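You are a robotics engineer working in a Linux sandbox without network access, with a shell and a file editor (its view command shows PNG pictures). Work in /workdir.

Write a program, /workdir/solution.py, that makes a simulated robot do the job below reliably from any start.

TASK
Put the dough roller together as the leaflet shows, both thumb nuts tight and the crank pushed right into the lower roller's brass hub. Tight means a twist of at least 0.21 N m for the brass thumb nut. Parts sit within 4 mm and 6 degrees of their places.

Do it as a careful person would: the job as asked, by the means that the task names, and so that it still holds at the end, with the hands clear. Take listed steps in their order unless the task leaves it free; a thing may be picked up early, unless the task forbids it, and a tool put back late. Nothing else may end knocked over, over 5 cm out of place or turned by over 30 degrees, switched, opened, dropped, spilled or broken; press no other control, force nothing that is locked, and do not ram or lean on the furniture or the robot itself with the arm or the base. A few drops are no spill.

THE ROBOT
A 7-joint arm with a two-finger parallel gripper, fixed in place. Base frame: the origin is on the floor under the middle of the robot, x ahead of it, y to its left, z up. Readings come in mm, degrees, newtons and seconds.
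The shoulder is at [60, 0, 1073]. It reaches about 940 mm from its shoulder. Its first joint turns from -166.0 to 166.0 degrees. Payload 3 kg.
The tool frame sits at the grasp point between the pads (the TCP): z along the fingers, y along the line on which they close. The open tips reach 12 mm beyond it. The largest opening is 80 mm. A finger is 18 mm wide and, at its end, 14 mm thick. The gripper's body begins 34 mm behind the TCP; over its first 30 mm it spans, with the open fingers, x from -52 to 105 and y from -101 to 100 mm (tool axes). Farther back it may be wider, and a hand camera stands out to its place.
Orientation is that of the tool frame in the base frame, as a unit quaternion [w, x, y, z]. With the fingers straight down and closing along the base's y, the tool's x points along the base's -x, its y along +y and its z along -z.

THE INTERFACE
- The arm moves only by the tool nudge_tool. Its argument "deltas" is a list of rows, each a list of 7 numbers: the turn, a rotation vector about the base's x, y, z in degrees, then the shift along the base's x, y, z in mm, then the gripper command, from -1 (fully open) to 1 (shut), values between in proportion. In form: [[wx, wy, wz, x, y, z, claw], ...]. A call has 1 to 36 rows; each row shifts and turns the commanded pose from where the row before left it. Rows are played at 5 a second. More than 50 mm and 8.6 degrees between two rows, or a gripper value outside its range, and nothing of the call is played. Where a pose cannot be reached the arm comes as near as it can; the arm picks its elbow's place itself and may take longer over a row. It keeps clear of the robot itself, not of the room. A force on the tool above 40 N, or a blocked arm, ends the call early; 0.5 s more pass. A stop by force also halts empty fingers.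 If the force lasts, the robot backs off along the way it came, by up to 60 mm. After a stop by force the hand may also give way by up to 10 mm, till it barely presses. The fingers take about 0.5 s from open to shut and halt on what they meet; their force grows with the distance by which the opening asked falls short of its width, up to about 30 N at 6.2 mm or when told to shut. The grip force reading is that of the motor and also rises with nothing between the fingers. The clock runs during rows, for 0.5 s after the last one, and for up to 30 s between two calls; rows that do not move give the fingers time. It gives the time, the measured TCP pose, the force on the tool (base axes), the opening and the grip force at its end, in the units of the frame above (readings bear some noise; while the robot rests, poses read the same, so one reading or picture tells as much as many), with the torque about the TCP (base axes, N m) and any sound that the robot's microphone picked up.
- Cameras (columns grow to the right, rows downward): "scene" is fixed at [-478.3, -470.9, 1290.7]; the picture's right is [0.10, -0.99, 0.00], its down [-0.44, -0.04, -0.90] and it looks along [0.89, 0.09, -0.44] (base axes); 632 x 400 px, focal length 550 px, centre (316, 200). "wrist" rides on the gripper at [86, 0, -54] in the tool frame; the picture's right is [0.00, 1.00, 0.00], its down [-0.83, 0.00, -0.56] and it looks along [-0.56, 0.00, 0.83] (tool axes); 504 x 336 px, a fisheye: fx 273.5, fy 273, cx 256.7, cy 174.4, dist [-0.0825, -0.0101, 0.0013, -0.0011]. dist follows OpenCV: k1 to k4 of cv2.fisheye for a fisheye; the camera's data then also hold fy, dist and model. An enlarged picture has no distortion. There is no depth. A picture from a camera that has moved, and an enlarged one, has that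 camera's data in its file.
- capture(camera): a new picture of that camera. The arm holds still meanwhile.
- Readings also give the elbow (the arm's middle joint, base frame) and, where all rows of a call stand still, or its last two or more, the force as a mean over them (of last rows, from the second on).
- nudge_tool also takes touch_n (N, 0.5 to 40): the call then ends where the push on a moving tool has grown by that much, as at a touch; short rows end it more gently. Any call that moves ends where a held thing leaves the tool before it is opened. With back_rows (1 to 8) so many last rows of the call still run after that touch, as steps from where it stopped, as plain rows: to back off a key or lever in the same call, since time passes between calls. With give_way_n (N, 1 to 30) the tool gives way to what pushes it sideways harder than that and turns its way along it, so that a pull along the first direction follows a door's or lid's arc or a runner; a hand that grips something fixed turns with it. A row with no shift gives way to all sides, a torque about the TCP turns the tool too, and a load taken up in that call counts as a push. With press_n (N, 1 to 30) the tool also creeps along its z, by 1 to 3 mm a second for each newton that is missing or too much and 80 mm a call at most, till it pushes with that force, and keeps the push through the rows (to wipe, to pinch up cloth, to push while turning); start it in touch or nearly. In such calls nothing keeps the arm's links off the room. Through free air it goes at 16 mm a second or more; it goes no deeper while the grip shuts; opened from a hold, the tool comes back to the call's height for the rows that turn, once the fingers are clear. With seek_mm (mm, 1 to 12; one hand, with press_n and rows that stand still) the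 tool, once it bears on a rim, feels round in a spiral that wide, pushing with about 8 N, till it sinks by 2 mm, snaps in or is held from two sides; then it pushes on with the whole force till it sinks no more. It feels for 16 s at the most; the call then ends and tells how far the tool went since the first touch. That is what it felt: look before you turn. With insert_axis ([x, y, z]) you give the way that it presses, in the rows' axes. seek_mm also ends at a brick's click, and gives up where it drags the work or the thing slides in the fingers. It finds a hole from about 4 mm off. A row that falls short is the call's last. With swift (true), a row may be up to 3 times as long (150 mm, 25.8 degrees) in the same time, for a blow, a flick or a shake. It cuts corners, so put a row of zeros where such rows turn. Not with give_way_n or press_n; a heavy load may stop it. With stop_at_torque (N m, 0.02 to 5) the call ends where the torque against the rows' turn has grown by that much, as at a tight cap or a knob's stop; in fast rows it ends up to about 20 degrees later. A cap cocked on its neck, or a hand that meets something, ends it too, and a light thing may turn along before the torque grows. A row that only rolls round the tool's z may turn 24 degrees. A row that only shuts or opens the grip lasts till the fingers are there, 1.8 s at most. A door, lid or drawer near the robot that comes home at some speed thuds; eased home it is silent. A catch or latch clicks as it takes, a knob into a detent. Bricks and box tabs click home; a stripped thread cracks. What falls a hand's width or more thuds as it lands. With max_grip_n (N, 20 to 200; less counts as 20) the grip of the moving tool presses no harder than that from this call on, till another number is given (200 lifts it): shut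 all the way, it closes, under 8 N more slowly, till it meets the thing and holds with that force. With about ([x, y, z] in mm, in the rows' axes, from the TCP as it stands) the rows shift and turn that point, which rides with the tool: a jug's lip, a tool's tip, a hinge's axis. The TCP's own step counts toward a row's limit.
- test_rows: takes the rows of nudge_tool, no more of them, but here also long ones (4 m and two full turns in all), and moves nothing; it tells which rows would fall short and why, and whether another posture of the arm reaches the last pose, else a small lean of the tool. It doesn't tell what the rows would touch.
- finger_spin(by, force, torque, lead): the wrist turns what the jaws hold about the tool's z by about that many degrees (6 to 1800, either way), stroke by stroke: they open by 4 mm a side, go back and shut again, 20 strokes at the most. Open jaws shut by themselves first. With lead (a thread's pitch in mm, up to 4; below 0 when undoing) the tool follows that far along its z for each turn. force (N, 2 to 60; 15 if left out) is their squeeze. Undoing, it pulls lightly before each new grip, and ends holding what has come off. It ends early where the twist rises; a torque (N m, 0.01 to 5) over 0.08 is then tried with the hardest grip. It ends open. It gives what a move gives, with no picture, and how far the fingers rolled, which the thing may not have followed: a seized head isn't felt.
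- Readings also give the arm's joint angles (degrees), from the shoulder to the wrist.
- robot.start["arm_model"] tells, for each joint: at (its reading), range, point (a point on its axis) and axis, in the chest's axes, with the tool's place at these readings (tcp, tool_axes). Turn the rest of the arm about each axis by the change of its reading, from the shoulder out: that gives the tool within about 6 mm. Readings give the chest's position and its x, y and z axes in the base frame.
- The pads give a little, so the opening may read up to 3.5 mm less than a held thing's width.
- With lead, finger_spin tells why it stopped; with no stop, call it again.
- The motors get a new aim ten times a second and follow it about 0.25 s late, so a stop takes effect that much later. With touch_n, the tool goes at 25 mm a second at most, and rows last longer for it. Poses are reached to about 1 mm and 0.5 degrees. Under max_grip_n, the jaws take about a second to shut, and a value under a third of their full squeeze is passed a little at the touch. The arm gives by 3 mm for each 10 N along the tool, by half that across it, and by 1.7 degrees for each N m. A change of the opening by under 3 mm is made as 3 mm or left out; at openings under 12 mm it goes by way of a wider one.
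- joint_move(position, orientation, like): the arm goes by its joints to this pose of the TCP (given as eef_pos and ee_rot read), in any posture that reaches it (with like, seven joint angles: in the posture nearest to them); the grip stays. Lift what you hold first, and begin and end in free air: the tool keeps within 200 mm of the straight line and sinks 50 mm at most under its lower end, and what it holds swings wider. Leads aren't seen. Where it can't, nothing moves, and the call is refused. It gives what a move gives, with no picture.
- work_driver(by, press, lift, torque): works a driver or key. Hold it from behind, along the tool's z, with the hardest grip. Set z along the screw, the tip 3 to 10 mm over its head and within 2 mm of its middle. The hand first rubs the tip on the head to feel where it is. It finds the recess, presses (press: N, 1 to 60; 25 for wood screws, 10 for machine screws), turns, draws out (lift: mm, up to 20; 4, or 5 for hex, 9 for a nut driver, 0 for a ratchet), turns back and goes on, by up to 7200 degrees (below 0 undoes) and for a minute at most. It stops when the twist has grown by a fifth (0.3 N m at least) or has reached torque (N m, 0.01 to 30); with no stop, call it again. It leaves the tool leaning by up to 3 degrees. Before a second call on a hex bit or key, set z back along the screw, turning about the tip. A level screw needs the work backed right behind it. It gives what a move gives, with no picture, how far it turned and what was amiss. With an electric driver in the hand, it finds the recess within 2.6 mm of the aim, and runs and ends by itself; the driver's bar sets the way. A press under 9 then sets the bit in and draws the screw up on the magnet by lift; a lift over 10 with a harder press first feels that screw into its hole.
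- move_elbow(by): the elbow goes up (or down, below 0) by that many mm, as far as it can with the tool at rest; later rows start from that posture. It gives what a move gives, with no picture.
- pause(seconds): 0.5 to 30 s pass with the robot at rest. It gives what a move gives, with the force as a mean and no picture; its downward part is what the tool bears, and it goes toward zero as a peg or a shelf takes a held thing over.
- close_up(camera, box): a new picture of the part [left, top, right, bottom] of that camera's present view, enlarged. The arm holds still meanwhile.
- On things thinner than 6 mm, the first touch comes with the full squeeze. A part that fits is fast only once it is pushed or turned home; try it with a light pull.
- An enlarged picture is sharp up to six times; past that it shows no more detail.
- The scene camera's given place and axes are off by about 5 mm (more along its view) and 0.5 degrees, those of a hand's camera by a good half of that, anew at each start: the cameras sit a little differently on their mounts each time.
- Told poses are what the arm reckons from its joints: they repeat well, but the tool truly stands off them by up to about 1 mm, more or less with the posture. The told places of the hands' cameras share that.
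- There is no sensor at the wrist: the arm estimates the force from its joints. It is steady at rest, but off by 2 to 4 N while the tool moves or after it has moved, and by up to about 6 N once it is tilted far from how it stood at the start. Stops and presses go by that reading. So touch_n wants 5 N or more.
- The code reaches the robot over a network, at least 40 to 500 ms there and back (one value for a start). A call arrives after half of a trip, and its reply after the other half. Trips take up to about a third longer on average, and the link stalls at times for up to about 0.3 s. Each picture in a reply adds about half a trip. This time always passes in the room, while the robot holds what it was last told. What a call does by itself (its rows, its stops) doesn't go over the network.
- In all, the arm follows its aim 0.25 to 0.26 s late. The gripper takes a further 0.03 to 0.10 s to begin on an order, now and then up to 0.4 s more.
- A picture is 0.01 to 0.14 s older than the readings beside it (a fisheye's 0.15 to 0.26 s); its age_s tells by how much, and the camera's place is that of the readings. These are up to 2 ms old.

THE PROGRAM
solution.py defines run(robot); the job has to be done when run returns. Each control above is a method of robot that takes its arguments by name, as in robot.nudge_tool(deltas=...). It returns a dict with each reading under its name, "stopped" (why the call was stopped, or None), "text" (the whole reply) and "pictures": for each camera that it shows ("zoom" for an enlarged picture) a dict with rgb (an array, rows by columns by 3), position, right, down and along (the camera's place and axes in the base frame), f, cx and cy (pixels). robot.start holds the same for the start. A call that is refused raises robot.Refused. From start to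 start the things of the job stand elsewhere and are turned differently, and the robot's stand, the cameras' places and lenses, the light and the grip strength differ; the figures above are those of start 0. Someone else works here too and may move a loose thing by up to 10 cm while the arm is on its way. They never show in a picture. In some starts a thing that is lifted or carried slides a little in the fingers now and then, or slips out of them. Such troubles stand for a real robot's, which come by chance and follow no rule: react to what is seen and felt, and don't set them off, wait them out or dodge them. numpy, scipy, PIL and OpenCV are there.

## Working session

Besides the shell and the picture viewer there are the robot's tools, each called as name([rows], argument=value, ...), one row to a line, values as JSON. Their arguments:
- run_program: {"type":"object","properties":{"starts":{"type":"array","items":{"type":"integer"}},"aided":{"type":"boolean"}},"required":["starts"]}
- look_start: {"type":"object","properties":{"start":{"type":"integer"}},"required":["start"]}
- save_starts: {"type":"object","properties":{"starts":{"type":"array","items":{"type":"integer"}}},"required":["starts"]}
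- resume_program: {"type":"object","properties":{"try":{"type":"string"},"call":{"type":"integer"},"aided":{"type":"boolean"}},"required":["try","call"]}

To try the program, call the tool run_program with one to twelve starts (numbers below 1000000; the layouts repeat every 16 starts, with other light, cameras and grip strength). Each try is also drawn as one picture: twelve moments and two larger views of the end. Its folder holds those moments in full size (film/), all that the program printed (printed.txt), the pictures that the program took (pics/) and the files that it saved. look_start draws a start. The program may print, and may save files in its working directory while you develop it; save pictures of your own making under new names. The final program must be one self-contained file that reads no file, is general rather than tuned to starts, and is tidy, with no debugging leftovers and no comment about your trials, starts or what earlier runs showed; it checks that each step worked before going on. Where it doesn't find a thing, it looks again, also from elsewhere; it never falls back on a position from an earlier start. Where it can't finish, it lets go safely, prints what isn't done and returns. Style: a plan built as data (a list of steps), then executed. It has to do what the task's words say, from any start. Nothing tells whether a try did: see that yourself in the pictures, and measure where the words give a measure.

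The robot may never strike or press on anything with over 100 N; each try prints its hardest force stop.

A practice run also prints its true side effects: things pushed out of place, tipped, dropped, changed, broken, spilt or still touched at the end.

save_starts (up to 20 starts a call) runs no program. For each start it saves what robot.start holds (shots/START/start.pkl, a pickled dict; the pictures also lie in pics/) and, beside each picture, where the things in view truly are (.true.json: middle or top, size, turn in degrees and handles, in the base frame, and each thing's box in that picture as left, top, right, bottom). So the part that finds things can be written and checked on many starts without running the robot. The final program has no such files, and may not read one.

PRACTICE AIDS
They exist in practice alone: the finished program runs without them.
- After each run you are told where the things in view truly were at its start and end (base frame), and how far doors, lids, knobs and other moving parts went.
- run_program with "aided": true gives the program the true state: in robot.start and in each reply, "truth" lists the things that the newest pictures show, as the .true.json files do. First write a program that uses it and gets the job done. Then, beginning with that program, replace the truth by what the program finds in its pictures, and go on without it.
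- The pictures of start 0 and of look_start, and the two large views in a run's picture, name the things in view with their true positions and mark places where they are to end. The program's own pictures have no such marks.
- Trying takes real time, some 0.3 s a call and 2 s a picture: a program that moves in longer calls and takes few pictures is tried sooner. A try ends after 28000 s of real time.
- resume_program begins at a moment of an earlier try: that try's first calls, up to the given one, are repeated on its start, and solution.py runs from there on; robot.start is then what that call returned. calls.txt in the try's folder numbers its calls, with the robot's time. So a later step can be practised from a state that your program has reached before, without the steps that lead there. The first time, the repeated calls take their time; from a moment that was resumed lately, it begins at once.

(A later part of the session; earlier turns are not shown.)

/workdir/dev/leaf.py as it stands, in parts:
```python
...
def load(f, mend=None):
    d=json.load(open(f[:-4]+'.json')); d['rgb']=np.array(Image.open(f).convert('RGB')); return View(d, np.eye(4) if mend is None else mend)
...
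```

```bash
cd /workdir && cat src/20_vision.py src/30_arm.py
```

```text
# ---------------------------------------------------------------- pictures and model fitting


class View:
    """A picture with its camera. mend is the correction of the camera's told place."""

    def __init__(self, picture, mend):
        self.rgb = np.asarray(picture["rgb"])
        self.size = np.array(self.rgb.shape[1::-1])
        self.told = shift(*picture["position"])
        left, _, right = np.linalg.svd(np.array([picture[axis] for axis in ("right", "down", "along")]).T)
        self.told[:3, :3] = left @ right
        self.mend = mend
        self.focal = np.array([picture["f"], picture.get("fy") or picture["f"]])
        self.middle = np.array([picture["cx"], picture["cy"]])
        self.dist = picture.get("dist")
        self.image = cv2.GaussianBlur(np.sqrt(self.rgb.astype(np.float32) / 255), (0, 0), 1.0)
        self.covers = []                 # (shape, pose) of the hand and what else rides with the camera

    @property
    def camera(self):
        return self.told @ self.mend

    @property
    def eye(self):
        return self.camera[:3, 3]

    def project(self, points, camera=None):
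        local = carry(inverse(self.camera if camera is None else camera), points)
        if self.dist is None:
            return self.middle + self.focal * local[..., :2] / np.maximum(local[..., 2:], 1.0)
        reach = np.linalg.norm(local[..., :2], axis=-1, keepdims=True) + 1e-9
        angle = np.minimum(np.arctan2(reach, local[..., 2:]), 1.4)
        bent = angle * np.polyval([*self.dist[::-1], 1], angle ** 2)
        return self.middle + self.focal * bent * local[..., :2] / reach

    def inside(self, pixels, border=6):
        return ((pixels > border) & (pixels < self.size - border)).all(-1)

    def scale(self, points):
        """Pixels per mm at these points."""
        return self.focal[0] / np.linalg.norm(points - self.eye, axis=-1)

    def edges(self, shape, pose, others=(), most=500):
        """The shape's edge points that this picture shows, and the edges' directions, in its own axes."""
        chosen = shape.facing(carry(inverse(pose), self.eye))
        chosen = chosen[self.inside(self.project(carry(pose, shape.points[chosen])))]
        chosen = chosen[np.linspace(0, len(chosen) - 1, min(len(chosen), 2 * most)).astype(int)]
        for margin, group in ((1.0, self.covers), (-0.3, others)):
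            for other, place in group:
                back = inverse(place)
                points = carry(back @ pose, shape.points[chosen])
                chosen = chosen[~other.hides(points, carry(back, self.eye), margin)]
        chosen = chosen[np.linspace(0, len(chosen) - 1, min(len(chosen), most)).astype(int)]
        return shape.points[chosen], shape.tangents[chosen]

    def across(self, points, tangents):
        """Where edge points lie in the picture, and the unit vectors across the edges there."""
        pixels = self.project(points)
        along = unit(self.project(points + 0.05 * tangents) - pixels)
        return pixels, along[..., ::-1] * (-1, 1)

    def nearest_edges(self, pixels, normals, reach):
        """How far along each normal the likeliest edge lies, in pixels, and how clear it is (0 to 1)."""
        offsets = np.arange(-np.ceil(reach) - 1, np.ceil(reach) + 1.1, 0.5)
        profile = 0.0
        for side in (-2, 0, 2):
            at = (pixels + side * normals[:, ::-1] * (1, -1))[:, None] + offsets[:, None] * normals[:, None]
            profile = profile + cv2.remap(self.image, at.astype(np.float32), None, cv2.INTER_LINEAR,
                                          borderMode=cv2.BORDER_REPLICATE) / 3
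        change = np.linalg.norm(profile[:, 2:] - profile[:, :-2], axis=2)
        before, at, after, offsets = change[:, :-2], change[:, 1:-1], change[:, 2:], offsets[2:-2]
        merit = np.where((at > before) & (at >= after), np.sqrt(at) * np.exp(-(offsets / reach) ** 2), 0)
        best = np.arange(len(pixels)), merit.argmax(1)
        bend = np.minimum(before[best] - 2 * at[best] + after[best], -1e-9)
        found = offsets[best[1]] + np.clip(0.25 * (before[best] - after[best]) / bend, -0.5, 0.5)
        return found, np.where(merit[best] > 0, np.clip((at[best] - 0.004) / 0.015, 0, 1), 0)


@dataclass
class Fit:
    pose: np.ndarray
    support: float                       # the share of the model's edge points that lie on an edge of the picture
    count: int                           # how many edge points were in view


def fit(shape, pose, views, slack, reaches=(3, 2, 1.2, 0.7, 0.5), others=(), pivot=None, mend_slack=None):
    """Moves the pose till the shape's edges lie on those of the pictures.

    slack is the expected error of the pose along and about the pivot's axes (by default its own).
    With mend_slack the cameras' common correction is fitted too.
    """
    pivot = pose if pivot is None else pivot
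    slack = np.r_[slack, np.zeros(6) if mend_slack is None else mend_slack]
    free = np.flatnonzero(slack)
    state, rest, mend = np.zeros(12), inverse(pivot) @ pose, views[0].mend.copy()

    def placed(values):
        return pivot @ nudged(values[:6]) @ rest

    def misses(values):
        here, mended = placed(values), mend @ nudged(values[6:])
        return np.concatenate([((view.project(carry(here, points), view.told @ mended) - seen) * normals).sum(1)
                               for view, points, seen, normals in matches])

    support, count = 0.0, 0
    for reach in reaches:
        matches, weights, grains = [], [], []
        here = placed(state)
        for view in views:
            points, tangents = view.edges(shape, here, others)
            if len(points) > 5:
                pixels, normals = view.across(carry(here, points), tangents @ here[:3, :3].T)
                scale = view.scale(carry(here, points))
                found, clear = view.nearest_edges(pixels, normals, max(2.0, reach * np.median(scale)))
                matches.append((view, points, pixels + found[:, None] * normals, normals / scale[:, None]))
                weights.append(clear)
                grains.append(1 / scale)
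        if not matches:
            return Fit(pose, 0.0, 0)
        weights, grains, miss = np.concatenate(weights), np.concatenate(grains), misses(state)
        slopes = np.array([(misses(state + 0.01 * np.eye(12)[k]) - miss) / 0.01 for k in free]).T
        change, left = np.zeros(len(free)), miss
        width = np.maximum(0.35 * reach, 0.6 * grains)
        for _ in range(8):
            pull = weights / (1 + (left / width) ** 2) / width ** 2 / 12
            change = -np.linalg.solve(slopes.T @ (slopes * pull[:, None]) + np.diag(slack[free] ** -2.0),
                                      slopes.T @ (pull * miss) + state[free] / slack[free] ** 2)
            left = miss + slopes @ change
        state[free] += change
        if mend_slack is not None:
            views[0].mend[:] = mend @ nudged(state[6:])
        support, count = np.mean(weights * (abs(left) < np.maximum(0.4, grains))), len(left)
    return Fit(placed(state), support, count)


# ---------------------------------------------------------------- the arm and its camera

OPEN = 80.0


def attitude(pose):
    """Splits a tool's orientation into its yaw and its lean (a level rotation vector)."""
    axis = np.cross(-Z, pose[:3, 2])
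    lean = unit(axis) * np.degrees(np.arctan2(np.linalg.norm(axis), -pose[2, 2]))
    return heading(-(turn(-lean) @ pose)[:3, 0]), lean


class Arm:
    def __init__(self, robot):
        self.robot = robot
        self.claw = -1.0
        self.mend = np.eye(4)
        self.lens = View(robot.start["pictures"]["wrist"], self.mend)
        self.note(robot.start)
        model = robot.start["arm_model"]
        self.home, self.home_pose, self.limits = np.array(model["at"]), self.pose, np.array(model["range"])
        self.pivots = np.array(model["point"]) + robot.start["chest position"]
        self.axes = unit(np.array(model["axis"]))
        self.shoulder = self.pivots[0]

    def note(self, reply, meant=None):
        """Takes in a reply. aim follows the commanded pose, drawn a little towards the measured one."""
        self.reply = reply
        w, x, y, z = reply["ee_rot"]
        self.pose = shift(*reply["eef_pos"])
        self.pose[:3, :3] = Rotation.from_quat([x, y, z, w]).as_matrix()
        self.gap = reply["finger_gap"]
        self.force = np.array(reply["ft_force"], float)
        self.aim = self.pose
        if meant is not None and not reply["stopped"]:
            angle, offset = step_between(meant, self.pose)
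            if np.linalg.norm(offset) < 1.5 and np.linalg.norm(angle) < 0.7:
                self.aim = stepped(meant, 0.25 * angle, 0.25 * offset)
        return reply

    def rows(self, start, goals, mm=45.0, degrees=8.0):
        rows = []
        for goal in goals:
            angle, offset = step_between(start, goal)
            count = int(max(1, np.ceil(np.linalg.norm(offset) / mm), np.ceil(np.linalg.norm(angle) / degrees)))
            rows += [[*map(float, np.r_[angle, offset] / count), self.claw]] * count
            start = goal
        return rows

    def play(self, rows, **options):
        """Plays rows in as many calls as it takes; tells why they were stopped, if they were."""
        for first in range(0, len(rows), 36):
            part, meant = rows[first:first + 36], self.aim
            for row in part:
                meant = stepped(meant, row[:3], row[3:6])
            if self.note(self.robot.nudge_tool(deltas=part, **options), meant)["stopped"]:
                break
        return self.reply["stopped"]

    def still(self, count=1):
        return [[0.0] * 6 + [self.claw]] * count

    def go(self, *goals, mm=45.0, degrees=8.0, **options):
        return self.play(self.rows(self.aim, goals, mm, degrees), **options)

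    def settle(self, goal, mm=0.3, axes=(X, Y), tries=4):
        """In free air: goes to the goal, then shifts on till the measured place is right along these axes."""
        self.go(goal)
        if apart(self.pose, goal)[1] > 0.6:
            self.go(goal)
        for _ in range(tries):
            miss = np.array(axes) @ (goal[:3, 3] - self.pose[:3, 3])
            if not mm < np.linalg.norm(miss) < 3:
                break
            self.go(shift(*(0.8 * miss @ np.array(axes))) @ self.aim)

    def open_to(self, width, **options):
        self.claw = float(np.clip(1 - 2 * width / OPEN, -1, 1))
        self.play(self.still(2), **options)

    def polar(self, pose):
        """Radius, bearing and height of the TCP, the yaw that the wrist can take there, and the lean."""
        offset = pose[:3, 3] - self.shoulder
        bearing = heading(offset)
        yaw, lean = attitude(pose)
        return np.array([np.hypot(*offset[:2]), bearing, pose[2, 3], wrapped(yaw - bearing, 45), *lean[:2]])

    def arc(self, start, goal):
        """Poses that lead round the shoulder from start to goal, turning the wrist the way that it can."""
        a, b = self.polar(start), self.polar(goal)
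        length = np.linalg.norm((b - a)[:3] * (1, np.radians(max(a[0], b[0])), 1))
        angle = abs(b[1] + b[3] - a[1] - a[3]) + np.linalg.norm(b[4:] - a[4:])
        poses = []
        for radius, bearing, z, yaw, *lean in np.linspace(a, b, int(max(length / 44, angle / 7.9)) + 2)[1:]:
            x, y, _ = self.shoulder + carry(turn(bearing * Z), radius * X)
            poses.append(shift(x, y, z) @ turn([*lean, 0]) @ downward(bearing + yaw))
        return poses

    def links(self, angles):
        """The joints' points and axes, and the tool's pose, at these joint angles."""
        moved, pivots, axes = np.eye(4), [], []
        for pivot, axis, change in zip(self.pivots, self.axes, angles - self.home):
            pivots.append(carry(moved, pivot))
            axes.append(moved[:3, :3] @ axis)
            joint = turn(change * axis)
            joint[:3, 3] = pivot - joint[:3, :3] @ pivot
            moved = moved @ joint
        return np.array(pivots), np.array(axes), moved @ self.home_pose

    def posture(self, goal):
        """With the elbow up: the degrees that the joints have to spare at this pose (below zero if it is
        out of reach), and balls (middles, radii) that hold the wrist and the forearm."""
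        _, bearing, _, yaw, _, _ = self.polar(goal)
        usual = np.array([bearing, 20, 0, 125, 0, 40, -yaw])
        ease = np.array([1, 1, 0.3, 1, 0.6, 1, 1])
        angles = usual.copy()
        for _ in range(12):
            pivots, axes, pose = self.links(angles)
            angle, offset = step_between(pose, goal)
            miss = np.r_[offset / 8, angle]
            if np.linalg.norm(miss) < 0.1:
                break
            slopes = np.hstack([np.radians(np.cross(axes, pose[:3, 3] - pivots)) / 8, axes]).T * ease
            change = ease * (slopes.T @ np.linalg.solve(slopes @ slopes.T + 1e-3 * np.eye(6), miss))
            angles = angles + change * min(1, 25 / abs(change).max())
        spare = min((angles - self.limits[:, 0]).min(), (self.limits[:, 1] - angles).min(), angles[3] - 45,
                    100 - abs(angles[4]))
        wrist, elbow = pivots[5], pivots[3]
        middles = [wrist + 60 * s * axes[5] for s in (-1, 0, 1)] + [wrist + k * (elbow - wrist) for k in (0.25, 0.5)]
        return spare if np.linalg.norm(miss) < 0.3 else -1.0, np.array(middles), np.array([55, 62, 55, 75, 65])

    def look(self, points=None):
        """A wrist picture: the whole view, or an enlarged one that holds these points."""
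        if points is None:
            picture = self.robot.capture(camera="wrist")["pictures"]["wrist"]
        else:
            pixels = self.lens.project(points, self.pose @ MOUNT @ self.mend)
            low = np.clip(pixels.min(0) - 4, 0, self.lens.size - 24)
            high = np.clip(pixels.max(0) + 4, low + 24, self.lens.size)
            reply = self.robot.close_up(camera="wrist", box=[int(v) for v in (*low, *high)])
            picture = reply["pictures"]["zoom"]
        view = View(picture, self.mend)
        view.tool = view.told @ inverse(MOUNT)
        view.covers = [(fingers_shape(round(self.gap)), view.tool)]
        return view


def aimed(target, yaw, pitch, distance):
    """The tool pose whose camera looks straight at the target from that far."""
    camera = downward(yaw, pitch) @ MOUNT
    camera[:3, 3] = target - distance * camera[:3, 2]
    return camera @ inverse(MOUNT)
```

```bash
cd /workdir && cat dev/dbg.py dev/e_common.py dev/e1.py
```

```text
import sys, time, pickle, json
np.set_printoptions(precision=2, suppress=True, linewidth=200)
_n = [0]
def draw(view, items, name, others=()):
    im = np.ascontiguousarray(view.rgb[..., ::-1])
    for k, (shape, pose) in enumerate(items):
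        pts, _ = view.edges(shape, pose, [it for j, it in enumerate(items) if j != k] + list(others), 700)
        for u in view.project(carry(pose, pts)):
            cv2.circle(im, tuple((u * 8).round().astype(int)), 6, ((255, 0, 0), (255, 0, 255), (0, 255, 255))[k % 3], -1, cv2.LINE_AA, 3)
    _n[0] += 1
    cv2.imwrite('o%03d_%s.jpg' % (_n[0], name), im)
def six(pose):
    return np.r_[pose[:3, 3], turn_vector(pose)]
def state(arm, tag=''):
    r = arm.reply
    print(tag, 't', r['time_s'], 'p', r['eef_pos'], 'F', r['ft_force'], 'T', r['wrist_torque'], 'gap', r['finger_gap'], r['grip_force'], 'J', np.round(r['joint angles']).astype(int), (r['stopped'] or '')[:60])

def tpose(t, dz=0):
    return shift(t['centre'][0], t['centre'][1], 740 + dz) @ turn(t['yaw'] * Z)
TR = json.load(open('/workdir/runs/008_start1/truth.json'))
def things(name): return [t for t in TR if name in t['name']]
def transit(arm, goal, z=1000):
    up = arm.pose.copy(); up[2, 3] = max(z, up[2, 3]); over = goal.copy(); over[2, 3] = max(z, goal[2, 3])
    arm.go(up, *arm.arc(up, over), goal)
    if apart(arm.pose, goal)[0] > 2: state(arm, 'SHORT')
def bearing(arm, pose): return heading(pose[:3, 3] - arm.shoulder)
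TABLE = (5, 5, .3, .1, .1, 5)
def measure(arm, shape, pose, yaw, pitch=10, dist=190, name='m', slack=TABLE):
    c = carry(pose, shape.corners)
    transit(arm, aimed(c.mean(0), yaw, pitch, dist))
    v = arm.look(np.vstack([c + 6 * d for d in (X, -X, Y, -Y)]))
    f = fit(shape, pose, [v], slack); draw(v, [(shape, f.pose)], name)
    print(name, six(f.pose), round(f.support, 2), f.count)
    return f.pose
def in_hand(arm, shape, grasp, slack=(3, .5, 1, .5, 3, .5), name='hand', extra=None, others=()):
    c = carry(arm.pose @ grasp, shape.corners)
    v = arm.look(np.vstack([c + 4 * d for d in (X, -X, Y, -Y)] + ([] if extra is None else [extra])))
    f = fit(shape, v.tool @ grasp, [v], slack, pivot=v.tool, others=others)
    g = inverse(v.tool) @ f.pose
    print(name, 'change', six(g @ inverse(grasp)), round(f.support, 2), f.count)
    draw(v, [(shape, f.pose)] + list(others), name)
    return g, v
def calibrate(arm):
    F = tpose(things('frame')[0]); az = bearing(arm, F); views = []
    for o, pitch in ((-70, 5), (0, 15), (70, 5), (150, 25)):
        transit(arm, aimed(carry(F, 95 * Z), az + o, pitch, 300), 1040); state(arm)
        views.append(arm.look(carry(F, FRAME.corners)))
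    t = time.time()
    f = fit(FRAME, F, views, (5, 5, 3, .05, .05, 3), (5, 4, 3, 2, 1.2, .8, .6), mend_slack=(3, 3, 4, .4, .4, .4))
    print('frame', six(f.pose), f.support, f.count, 'mend', six(arm.mend), time.time() - t)
    for v in views: draw(v, [(FRAME, f.pose)], 'cal')
    pickle.dump((f.pose, arm.mend), open('/workdir/dev/cal1.pkl', 'wb')) if False else None
    return f.pose
def now_truth(arm, name, near):
    ts = [t for t in arm.robot.capture(camera='wrist')['truth'] if name in t['name']]
    return min(ts, key=lambda t: np.linalg.norm(np.array(t['centre'][:2]) - near[:2, 3]))
def pick(arm, shape, P, g, width, name, rise=45, slack=(3, .5, 1, .5, 3, .5), base=tpose, **kw):
    for _ in range(3):
        transit(arm, shift(z=rise) @ P @ g, 990); arm.open_to(width)
        Q = base(now_truth(arm, name, P))
        if apart(Q, P)[0] < 5: break
        print('moved', six(Q)); P = Q @ turn(Z * 180 * round(wrapped(heading(P[:3, 0]) - heading(Q[:3, 0])) / 180))
    c = carry(P, shape.corners)
    v = arm.look(np.vstack([c + 6 * d for d in (X, -X, Y, -Y)]))
    f = fit(shape, P, [v], TABLE, pivot=shift(*P[:3, 3])); draw(v, [(shape, f.pose)], name); P = f.pose
    print(name, six(f.pose), round(f.support, 2), f.count)
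    arm.settle(shift(z=22) @ P @ g); arm.go(P @ g, touch_n=7); state(arm, 'at ' + name)
    arm.open_to(0, **kw); state(arm, 'shut'); G = inverse(arm.pose) @ P
    arm.go(shift(z=30) @ arm.pose, mm=10); arm.play(arm.still(3)); state(arm, 'lifted')
    G, v = in_hand(arm, shape, G, slack)
    return G
def over_seat(arm, shape, G, F, seat, h, slack=(2, 1, 1, .5, 2, .5), placed=()):
    transit(arm, F @ shift(z=h) @ seat @ inverse(G), 990)
    arm.settle(F @ shift(z=h) @ seat @ inverse(G))
    G, v = in_hand(arm, shape, G, slack, others=[(FRAME, F)], extra=carry(F @ shift(seat[0, 3]), box((-15, 15), (-40, 40), (120, 182))))
    f = fit(FRAME, F, [v], (1, 1, .3, .05, .05, .3), (2, 1.2, .8, .5), others=[(shape, v.tool @ G)] + list(placed), pivot=F @ shift(seat[0, 3], 0, 150))
    print('frame change', six(inverse(F @ seat) @ f.pose @ seat), round(f.support, 2), f.count)
    return G, f.pose
def lower(arm, G, F, seat, h0, h1, touch=6, mm=3):
    arm.go(F @ shift(z=h0 + 2) @ seat @ inverse(G), mm=20); arm.settle(F @ shift(z=h0) @ seat @ inverse(G))
    print(' above', six(inverse(F @ seat) @ arm.pose @ G)); state(arm)
    arm.go(shift(z=h1 - h0) @ arm.aim, touch_n=touch, mm=mm)
    print(' down', six(inverse(F @ seat) @ arm.pose @ G)); state(arm)
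def release(arm, width, up=100):
    arm.open_to(width); print('open:', [k for k in arm.reply if 'sound' in k or 'hear' in k], arm.reply['text'][:60].replace('\n', ' | '))
    arm.go(shift(z=up) @ arm.pose, mm=20); state(arm, 'up')
def calibrate(arm):
    F = tpose(things('frame')[0]); az = bearing(arm, F); views = []
    for o, pitch, at, d in ((-70, 5, 95 * Z, 300), (0, 15, 95 * Z, 330), (0, 0, (85, 0, 150), 150), (70, 5, 95 * Z, 300), (90, 10, (-85, 0, 150), 155), (160, 25, 95 * Z, 300)):
        goal = aimed(carry(F, at), az + o, pitch, d); transit(arm, goal, 1000)
        views.append(arm.look(carry(F, FRAME.corners if d > 200 else box((-20, 20), (-45, 45), (-30, 32)) + at)))
    f = fit(FRAME, F, views, (5, 5, 3, .05, .05, 3), (5, 4, 3, 2, 1.2, .8, .6), mend_slack=(3, 3, 4, .4, .4, .4))
    print('frame', six(f.pose), f.support, f.count, 'mend', six(arm.mend))
    return f.pose
def comfy(arm, P, gs):
    return min(gs, key=lambda g: abs(arm.polar(P @ g)[3] - 45))
def resume(robot):
    sys.stdout = open('log.txt', 'w', buffering=1)
    if 'wrist' not in robot.start.get('pictures', {}) or 'ee_rot' not in robot.start:
        r = robot.pause(seconds=0.5); r['pictures'] = robot.capture(camera='wrist')['pictures']; robot.start = r
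    arm = Arm(robot); F, m = pickle.load(open('/workdir/runs/014_start1/cal.pkl', 'rb')); arm.mend[:] = m
    return arm, F

def block(arm, F, B, side, level, yaw, pitch):
    G = pick(arm, BLOCK, B, shift(z=42) @ downward(yaw, pitch), 40, 'block')
    seats = [shift(85 * side, 0, 50 + 46.5 * level) @ turn(a * Z) for a in (0, 180)]
    seat = max(seats, key=lambda s: (s @ inverse(G))[1, 2] * side)
    top = 156.5 - seat[2, 3]
    G, F2 = over_seat(arm, BLOCK, G, F, seat, top + 5)
    lower(arm, G, F2, seat, top + 2, -3)
    release(arm, 32, 70)
def comfy(arm, P, gs):
    return min(gs, key=lambda g: abs(arm.polar(P @ g)[3] - 45))
def run(robot):
    sys.stdout = open('log.txt', 'w', buffering=1)
    arm = Arm(robot)
    F = calibrate(arm); pickle.dump((F, arm.mend), open('cal.pkl', 'wb'))
    G = pick(arm, PAN, tpose(things('pan')[0]), shift(0, -53.5, 18) @ downward(0), 20, 'pan', slack=(3, 1, 2, 5, 3, 2))
    seat = shift(z=22)
    G, _ = over_seat(arm, PAN, G, F, seat, 175, (3, 1, 2, 5, 3, 2))
    lower(arm, G, F, seat, 15, -3); release(arm, 14, 200)
    bl = [tpose(t) for t in things('block')]
    def blk(k, side, level, pitch):
        yaw = min((90, -90), key=lambda y: abs(arm.polar(bl[k] @ downward(y))[3] - 45))
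        block(arm, F, bl[k], side, level, yaw, pitch)
    blk(3, 1, 0, -8); blk(1, -1, 0, 8)
    def rpose(t):
        return tpose(t, 27.7) @ shift(-12.5 if 'drive' in t['name'] else 0)
    D = rpose(things('drive')[0])
    g = comfy(arm, D, [shift(z=3) @ downward(y, 15) for y in (0, 180)])
    G = pick(arm, DRIVE, D, g, 57, 'drive', rise=60, base=rpose)
    seat = shift(z=88)
    G, F2 = over_seat(arm, DRIVE, G, F, seat, 108)
    lower(arm, G, F, seat, 14, -4); release(arm, 57, 130)
    blk(0, 1, 1, -3); blk(2, -1, 1, 3)
    D = rpose(things('plain')[0])
    g = comfy(arm, D, [shift(z=3) @ downward(y, 5) for y in (0, 180)])
    G = pick(arm, PLAIN, D, g, 57, 'plain', rise=60, base=rpose)
    seat = shift(z=134.5)
    G, F2 = over_seat(arm, PLAIN, G, F, seat, 62)
    lower(arm, G, F, seat, 14, -4); release(arm, 57, 90)
    for t, side in zip(things('pad'), (1, -1)):
        P = tpose(t); g = comfy(arm, P, [shift(z=21) @ downward(y) for y in (90, -90)])
        G = pick(arm, PAD, P, g, 40, 'pad')
        seat = comfy(arm, F, [shift(85 * side, 0, 143) @ turn(a * Z) @ inverse(G) for a in (0, 180)]) @ G
        G, F2 = over_seat(arm, PAD, G, F, seat, 19)
        lower(arm, G, F2, seat, 15.5, -3); release(arm, 32, 50)
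    P = tpose(things('plate')[0]); g = comfy(arm, P, [shift(z=20) @ downward(y) for y in (0, 180)])
    G = pick(arm, PLATE, P, g, 30, 'plate')
    seat = comfy(arm, F, [shift(0, 0, 159) @ turn(a * Z) @ inverse(G) for a in (0, 180)]) @ G
    G, F2 = over_seat(arm, PLATE, G, F, seat, 30)
    lower(arm, G, F2, seat, 25, -4); release(arm, 30, 60)
    transit(arm, aimed(carry(F, 100 * Z), bearing(arm, F), 0, 300)); arm.look(carry(F, FRAME.corners))
```

View /workdir/start0/pics/000_scene.png

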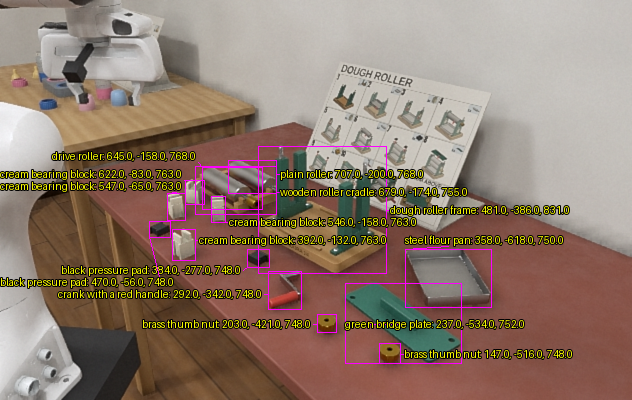

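```bash
cd /workdir && cat dev/e3.py dev/e5.py dev/x0.py dev/leaf.py tools/*; ls runs; ls runs/008_start0 runs/008_start0/pics; python -c "
import json
for t in json.load(open('runs/008_start0/truth.json')): print(t)"
```

```text
def run(robot):
    arm, F = resume(robot)
    base = lambda t: shift(*tpose(t)[:3, 3]) @ turn(Z * bearing(arm, tpose(t)))
    seats = [shift(85 * s, 26 * s, 166.6) @ turn(Z * (bearing(arm, F) - heading(F[:3, 0]))) for s in (1, -1)]
    def tr(name):
        for t in robot.capture(camera='wrist')['truth']:
            if name in t['name'] and t['centre'][2] > 800: print('   ', {k: v for k, v in t.items() if k not in ('box', 'size', 'name')})
    def spin(by, torque):
        t = time.time(); r = arm.note(robot.finger_spin(by=by, force=15, torque=torque, lead=1.25)); arm.claw = 1 - 2 * 44 / 80
        print('spin', by, torque, r['fingers rolled'], r['strokes'], r['stopped'], r['wrist_torque'], 'real', round(time.time() - t), [l for l in r['text'].split('\n') if 'sound' in l or 'hear' in l])
        return r['fingers rolled'] if not r['stopped'] else 9999
    def height(k):
        N = F @ seats[k]; transit(arm, N @ shift(z=50) @ downward(0), 960)
        v = arm.look(carry(N, box((-22, 22), (-22, 22), (0, 30))))
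        f = fit(NUT, N @ shift(z=1), [v], (.4, .4, 3, .5, .5, 0)); print('height', six(inverse(N) @ f.pose), f.support); draw(v, [(NUT, f.pose)], 'h')
        return f.pose
    def again(k, torque):
        N = height(k); arm.settle(N @ shift(z=22) @ downward(0)); arm.go(N @ shift(z=15.5) @ downward(0), touch_n=8); spin(720, torque); tr('nut'); tr('plate')
    for k in (0, 1):
        G = pick(arm, NUT, base(things('nut')[k]), shift(z=16) @ downward(0), 44, 'nut', base=base)
        G, F2 = over_seat(arm, NUT, G, F, seats[k], 20)
        lower(arm, G, F, seats[k], 17.5, 3)
        h = (inverse(F @ seats[k]) @ arm.pose @ G)[2, 3]
        left = (h - .8) / 1.25 * 360
        while left > 20: left -= spin(min(left, 900), 0.08)
        height(k); tr('nut'); tr('plate')
    again(0, .1); again(1, .3); again(0, .3); again(1, .3)
    height(0); height(1)
    # the socket
    arm.open_to(80)
    H = F @ shift(HUB_END, 0, 89.5)
    for pitch, d in ((-10, 170), (-25, 200)):
        transit(arm, aimed(H[:3, 3], heading(F[:3, 0]) + 180, pitch, d)); state(arm)
        arm.look(carry(H, box((-20, 5), (-15, 15), (-15, 15))))

def run(robot):
    arm, F = resume(robot); arm.open_to(80)
    H = F @ shift(HUB_END, 0, 90); views = []
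    for yaw, pitch, d in ((160, -20, 170), (200, -20, 170)):
        transit(arm, aimed(H[:3, 3], heading(F[:3, 0]) + yaw, pitch, d), 980); state(arm)
        views.append(arm.look(carry(H, box((-28, 5), (-15, 15), (-15, 15)))))
    f = max((fit(SOCKET, H @ turn(a * X), views, (2, 1, 1, 10, .3, .3)) for a in range(-45, 45, 15)), key=lambda f: f.support)
    print('socket', six(inverse(H) @ f.pose), f.support); H = f.pose
    for v in views: draw(v, [(SOCKET, H)], 'socket')
    base = lambda t: tpose(t) @ shift(-42, -27, 8)
    G = pick(arm, CRANK, base(things('crank')[0]), shift(52, 54, 5) @ downward(180), 36, 'crank', base=base, slack=(2, .5, 1, 3, 3, 1))
    seat = inverse(F) @ H
    at = lambda x: H @ shift(x) @ inverse(G)
    transit(arm, at(15), 990)
    G, v = in_hand(arm, CRANK, G, (1, .5, 1, 2, 2, 1), extra=carry(H, box((-28, 5), (-15, 15), (-15, 15))), others=[(SOCKET, H)])
    arm.settle(at(3), axes=(H[:3, 1], H[:3, 2]))
    def show(tag):
        print(tag, six(inverse(H) @ arm.pose @ G), 'F', H[:3, :3].T @ arm.reply.get('mean force', arm.force), 'T', H[:3, :3].T @ arm.reply['wrist_torque'], (arm.reply['stopped'] or '')[:50], [l for l in arm.reply['text'].split('\n') if 'heard' in l])
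    def pic():
        arm.look(carry(H, box((-28, 45), (-15, 25), (-15, 15))))
    def step(d, tag):
        arm.play(arm.rows(arm.aim, [shift(*(d * H[:3, 0])) @ arm.aim]) + arm.still(3)); show(tag)
    for dy, dz, roll in ((1, 0, 0), (-1, 0, 0), (0, 1, 0), (0, -1, 0), (1.6, 0, 0), (0, 1.6, 0), (0, 0, 5), (0, 0, -9)):
        g = H @ shift(3, dy, dz) @ turn(roll * X) @ inverse(G)
        arm.go(at(6)); arm.settle(g, axes=(H[:3, 1], H[:3, 2]))
        arm.go(shift(*(-12 * H[:3, 0])) @ arm.aim, touch_n=6, mm=2); show('try %s %s %s' % (dy, dz, roll))
        arm.go(g, mm=4)
    arm.settle(at(3), axes=(H[:3, 1], H[:3, 2]))
    arm.go(shift(*(-20 * H[:3, 0])) @ arm.aim, touch_n=7, mm=2); show('touch')
    for k in range(10): step(-1.5, 'in')
    for k in range(12): step(1.5, 'out')
    arm.go(shift(*(-20 * H[:3, 0])) @ arm.aim, touch_n=28, mm=2); show('hard'); print(arm.reply['text'][:400])
    for k in range(9): step(1.5, 'out')
import numpy as np, time, pickle, os
from scipy.spatial.transform import Rotation as Rot
def Rq(q): return Rot.from_quat([q[1],q[2],q[3],q[0]]).as_matrix()
def Rz(d): return Rot.from_euler('z',d,degrees=True).as_matrix()
def Ry(d): return Rot.from_euler('y',d,degrees=True).as_matrix()
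def Rx(d): return Rot.from_euler('x',d,degrees=True).as_matrix()
DOWN=np.diag([-1.,1,-1])
def tool(yaw,pitch=0): return Rz(yaw)@DOWN@Ry(pitch)
CAMP=np.array([86.,0,-54])
class A:
    def __init__(s,robot):
        s.r=robot; s.last=robot.start; s.claw=-1
    @property
    def p(s): return np.array(s.last['eef_pos'],float)
    @property
    def R(s): return Rq(s.last['ee_rot'])
    def go(s,p,R=None,step=40,**kw):
        R=s.R if R is None else R
        d=np.array(p)-s.p; w=Rot.from_matrix(R@s.R.T).as_rotvec(degrees=True)
        n=int(max(1,np.ceil(np.linalg.norm(d)/step),np.ceil(np.linalg.norm(w)/8)))
        rows=[[*(w/n),*(d/n),s.claw]]*n
        while rows:
            t=time.time()
            s.last=s.r.nudge_tool(deltas=[[float(v) for v in r] for r in rows[:36]],**kw); rows=rows[36:]
        print('go',np.round(p,1),'->',s.p,'rot err',np.round(Rot.from_matrix(R@s.R.T).as_rotvec(degrees=True),2),'F',s.last['ft_force'],s.last['stopped'],s.last['joint angles'],list(s.last.get('pictures',{})),round(time.time()-t,2))
        return s.last
    def grip(s,c,n=1,**kw):
        s.claw=c
        s.last=s.r.nudge_tool(deltas=[[0,0,0,0,0,0,c]]*n,**kw)
        print('grip',c,s.last['finger_gap'],s.last['grip_force'],s.last['ft_force'],s.last['stopped'])
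    def fish(s,P):
        R=s.R; c=s.p+R@CAMP
        v=R.T@(np.array(P)-c)
        x=v[1]; y=v@[-.8257,0,-.5641]; z=v@[-.5641,0,.8257]
        th=np.arctan2(np.hypot(x,y),z); k=[-0.0825,-0.0101,0.0013,-0.0011]
        td=th*(1+k[0]*th**2+k[1]*th**4+k[2]*th**6+k[3]*th**8)
        r=max(np.hypot(x,y),1e-9)
        return 256.7+273.5*td*x/r,174.4+273*td*y/r,np.linalg.norm(v)
    def zoom(s,P,size):
        u,v,d=s.fish(P); h=273*size/d/2
        t=time.time()
        r=s.r.close_up(camera='wrist',box=[int(u-1.5*h),int(v-h),int(u+1.5*h),int(v+h)])
        print('zoom',r['text'],round(time.time()-t,2))
        return r
    def szoom(s,P,size):
        c=s.r.start['pictures']['scene']; v=np.array(P)-c['position']; z=v@c['along']
        u,w=c['cx']+c['f']*(v@c['right'])/z,c['cy']+c['f']*(v@c['down'])/z; h=c['f']*size/z/2
        return s.r.close_up(camera='scene',box=[int(max(0,u-1.58*h)),int(max(0,w-h)),int(min(632,u+1.58*h)),int(min(400,w+h))])
    def view(s,P,yaw,pitch,dist):
        R=tool(yaw,pitch); c=np.array(P)-dist*(R@[-.5641,0,.8257])
        return s.go(c-R@CAMP,R)
def things(robot,name): return [t for t in robot.start['truth'] if name in t['name']]
import sys; sys.path.insert(0,'/workdir')
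import solution as S, json, glob, numpy as np, cv2
from solution import *
from PIL import Image
def load(f, mend=None):
    d=json.load(open(f[:-4]+'.json')); d['rgb']=np.array(Image.open(f).convert('RGB')); return View(d, np.eye(4) if mend is None else mend)
if __name__=='__main__':
    ims=[]
    for s in (1,4,11):
        d=glob.glob(f'runs/00[89]_start{s}')[0]; T=json.load(open(d+'/truth.json')); l=[t for t in T if 'leaf' in t['name']][0]
        P=shift(*l['centre'][:2],740)@turn(l['yaw']*Z)@shift(0,-96.5,0)
        for f in (sorted(glob.glob(d+'/pics/*wrist.png'))[3], d+'/pics/000_scene.png'):
            v=load(f); im=v.rgb.copy()
            for u in v.project(carry(P,LEAFLET.wire)): cv2.circle(im,tuple(u.round().astype(int)),0,(0,0,255),-1)
            ims.append(cv2.resize(im,(600,390)))
    Image.fromarray(np.vstack([np.hstack(ims[0::2]),np.hstack(ims[1::2])])).save('/tmp/a.png')
#!/bin/bash
# usage: last.sh cols scale n_overlays n_zooms
cd /workdir; d=$(ls -d runs/*/ | tail -1); cat $d/log.txt | cut -c1-260; rm -f /tmp/a.png
python tools/mont.py /tmp/a.png $1 $2 $(ls $d/o*.jpg 2>/dev/null | tail -$3) $(ls $d/pics/*zoom.png | tail -$4)
import sys
from PIL import Image, ImageDraw
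# mont.py out cols scale files...
out,cols,scale=sys.argv[1],int(sys.argv[2]),float(sys.argv[3])
ims=[Image.open(f).convert('RGB') for f in sys.argv[4:]]
ims=[i.resize((int(i.width*scale),int(i.height*scale)),Image.LANCZOS) for i in ims]
w=max(i.width for i in ims);h=max(i.height for i in ims)
rows=(len(ims)+cols-1)//cols
m=Image.new('RGB',(w*cols,h*rows))
for k,(i,f) in enumerate(zip(ims,sys.argv[4:])):
    m.paste(i,((k%cols)*w,(k//cols)*h))
    ImageDraw.Draw(m).text(((k%cols)*w+3,(k//cols)*h+3),f.split('/')[-1],fill=(255,255,0))
m.save(out)
002_start2
003_start2
004_start2
005_start1
006_start1
007_start1
008_start0
008_start1
008_start2
008_start3
008_start4
008_start5
008_start6
008_start7
009_start10
009_start11
009_start12
009_start13
009_start14
009_start15
009_start8
009_start9
010_start1
011_start1
012_start1
013_start1
014_start1
015_start1
016_start1
017_start1
018_start1
019_start1
runs/008_start0:
calls.txt
film
film.png
pics
printed.txt
solution.py
truth.json

runs/008_start0/pics:
000_scene.json
000_scene.png
000_wrist.json
000_wrist.png
003_wrist.json
003_wrist.png
006_wrist.json
006_wrist.png
008_wrist.json
008_wrist.png
010_wrist.json
010_wrist.png
013_wrist.json
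013_wrist.png
015_zoom.json
015_zoom.png
018_zoom.json
018_zoom.png
020_zoom.json
020_zoom.png
{'name': 'dough roller frame', 'centre': [481.0, -386.0, 831.0], 'size': [224.0, 150.0, 182.0], 'yaw': -129.0, 'tilt': 0, 'foot_top_z': [740.0, 922.0]}
{'name': 'steel flour pan', 'centre': [358.0, -618.0, 750.0], 'size': [148.0, 110.0, 20.0], 'yaw': -169.0, 'tilt': 0, 'foot_top_z': [740.0, 760.0]}
{'name': 'cream bearing block', 'centre': [546.0, -158.0, 763.0], 'size': [25.0, 32.0, 47.0], 'yaw': 107.0, 'tilt': 0, 'foot_top_z': [740.0, 787.0]}
{'name': 'cream bearing block', 'centre': [392.0, -132.0, 763.0], 'size': [25.0, 32.0, 47.0], 'yaw': 51.0, 'tilt': 0, 'foot_top_z': [740.0, 787.0]}
{'name': 'cream bearing block', 'centre': [547.0, -65.0, 763.0], 'size': [25.0, 32.0, 47.0], 'yaw': 126.0, 'tilt': 0, 'foot_top_z': [740.0, 787.0]}
{'name': 'cream bearing block', 'centre': [622.0, -83.0, 763.0], 'size': [25.0, 32.0, 47.0], 'yaw': 170.0, 'tilt': 0, 'foot_top_z': [740.0, 787.0]}
{'name': 'black pressure pad', 'centre': [384.0, -277.0, 748.0], 'size': [25.0, 32.0, 16.0], 'yaw': 144.0, 'tilt': 0, 'foot_top_z': [740.0, 756.0]}
{'name': 'black pressure pad', 'centre': [470.0, -56.0, 748.0], 'size': [25.0, 32.0, 16.0], 'yaw': -122.0, 'tilt': 0, 'foot_top_z': [740.0, 756.0]}
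{'name': 'drive roller', 'centre': [645.0, -158.0, 768.0], 'size': [227.0, 45.0, 45.0], 'yaw': -134.0, 'tilt': 11, 'foot_top_z': [741.0, 794.0]}
{'name': 'plain roller', 'centre': [707.0, -200.0, 768.0], 'size': [202.0, 45.0, 45.0], 'yaw': -134.0, 'tilt': 11, 'foot_top_z': [741.0, 794.0]}
{'name': 'green bridge plate', 'centre': [237.0, -534.0, 752.0], 'size': [196.0, 72.0, 24.0], 'yaw': -138.0, 'tilt': 0, 'foot_top_z': [740.0, 764.0]}
{'name': 'crank with a red handle', 'centre': [292.0, -342.0, 748.0], 'size': [85.0, 70.0, 16.0], 'yaw': 127.0, 'tilt': 0, 'foot_top_z': [740.0, 756.0]}
{'name': 'brass thumb nut', 'centre': [203.0, -421.0, 748.0], 'size': [30.0, 29.0, 17.0], 'yaw': -36.0, 'tilt': 0, 'foot_top_z': [740.0, 757.0]}
{'name': 'brass thumb nut', 'centre': [147.0, -516.0, 748.0], 'size': [30.0, 29.0, 17.0], 'yaw': 116.0, 'tilt': 0, 'foot_top_z': [740.0, 757.0]}
{'name': 'wooden roller cradle', 'centre': [679.0, -174.0, 755.0], 'size': [186.0, 130.0, 31.0], 'yaw': -134.0, 'tilt': 0, 'foot_top_z': [740.0, 771.0]}
{'name': 'leaflet', 'centre': [739.0, -518.0, 873.0], 'size': [420.0, 193.0, 265.0], 'yaw': -130.0, 'tilt': 0, 'foot_top_z': [740.0, 1005.0]}
```

```bash
cd /workdir && tail -30 runs/008_start0/solution.py; python tools/mont.py /tmp/a.png 3 1.0 runs/008_start0/pics/0{03,06,08,10,13}_wrist.png runs/008_start0/pics/015_zoom.png && echo ok; python - <<'E'
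import json,glob
for f in ['runs/008_start0/pics/015_zoom.json','runs/008_start0/pics/003_wrist.json']: print(json.load(open(f)))
from PIL import Image
print(Image.open('runs/008_start0/pics/015_zoom.png').size)
E
```

```text
        r=s.r.close_up(camera='wrist',box=[int(u-1.5*h),int(v-h),int(u+1.5*h),int(v+h)])
        print('zoom',r['text'],round(time.time()-t,2))
        return r
    def szoom(s,P,size):
        c=s.r.start['pictures']['scene']; v=np.array(P)-c['position']; z=v@c['along']
        u,w=c['cx']+c['f']*(v@c['right'])/z,c['cy']+c['f']*(v@c['down'])/z; h=c['f']*size/z/2
        return s.r.close_up(camera='scene',box=[int(max(0,u-1.58*h)),int(max(0,w-h)),int(min(632,u+1.58*h)),int(min(400,w+h))])
    def view(s,P,yaw,pitch,dist):
        R=tool(yaw,pitch); c=np.array(P)-dist*(R@[-.5641,0,.8257])
        return s.go(c-R@CAMP,R)
def things(robot,name): return [t for t in robot.start['truth'] if name in t['name']]
import json
def run(robot):
    a=A(robot)
    T={}
    def keep(r):
        for t in r['truth']: T[t['name']+str(t['centre'])]=t
    keep(robot.start)
    fr=things(robot,'frame')[0]; F=np.array(fr['centre']); az=np.degrees(np.arctan2(F[1],F[0]-60))
    a0=np.degrees(np.arctan2(a.p[1],a.p[0]-60))
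    offs=[-48,-24,0,24,48]
    if a0>az: offs=offs[::-1]
    if a.p[2]<1060: a.go([a.p[0],a.p[1],1060])
    for o in offs:
        p=np.array([60,0,1060])+Rz(az+o)@[500,0,0]
        a.go(p,tool(az+o,18)); keep(robot.capture(camera='wrist'))
    for o in (55,0,-55):
        a.view(F,az+o,0 if o else 15,340)
        keep(a.zoom(F,210))
    json.dump(list(T.values()),open('truth.json','w'))
ok
{'position': [292.4, -428.4, 1110.9], 'right': [-0.2191, 0.9757, 0.0038], 'down': [0.8038, 0.1783, 0.5677], 'along': [0.5532, 0.1274, -0.8233], 'f': 470.3, 'cx': 254.7, 'cy': 252.7, 'age_s': 0.212}
{'position': [492.5, 40.5, 1138.5], 'right': [-0.097, 0.9953, 0.0011], 'down': [0.9551, 0.0927, 0.2815], 'along': [0.2801, 0.0284, -0.9596], 'f': 273.5, 'cx': 256.7, 'cy': 174.4, 'fy': 273.0, 'dist': [-0.0825, -0.0101, 0.0013, -0.0011], 'model': 'fisheye', 'age_s': 0.204}
(504, 504)
```

View /tmp/a.png

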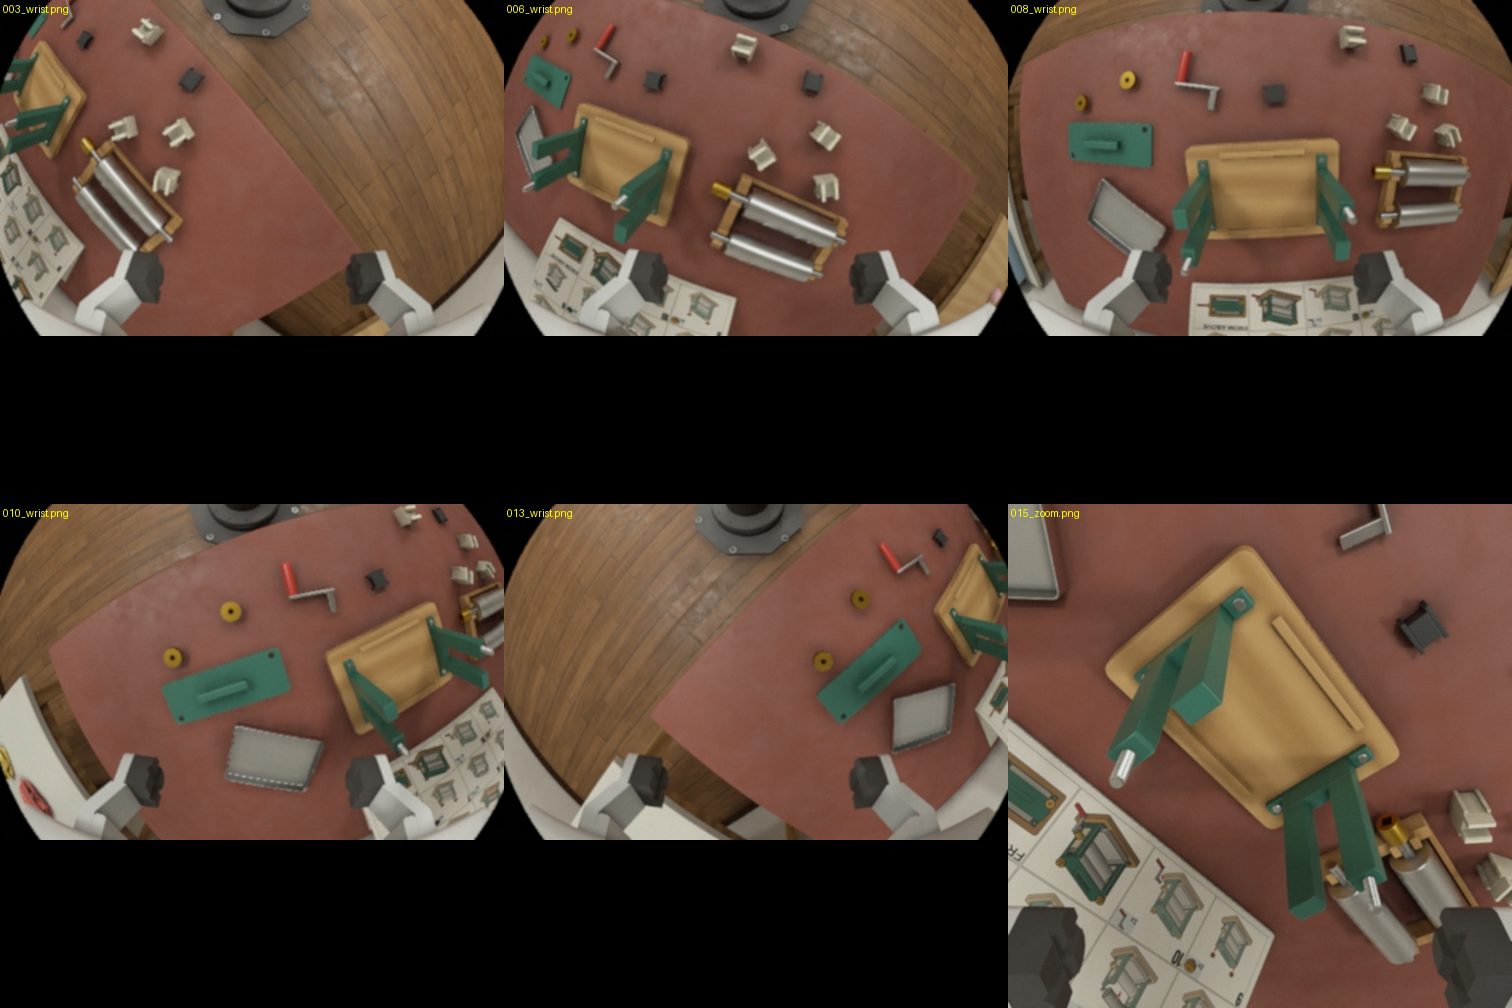

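```bash
cd /workdir && fs=""; for s in $(seq 0 15); do d=$(ls -d runs/00[89]_start$s); fs="$fs $(ls $d/pics/*wrist.png | sed -n 4p)"; done; python tools/mont.py /tmp/a.png 4 0.95 $fs && echo ok
```

```text
ok
```

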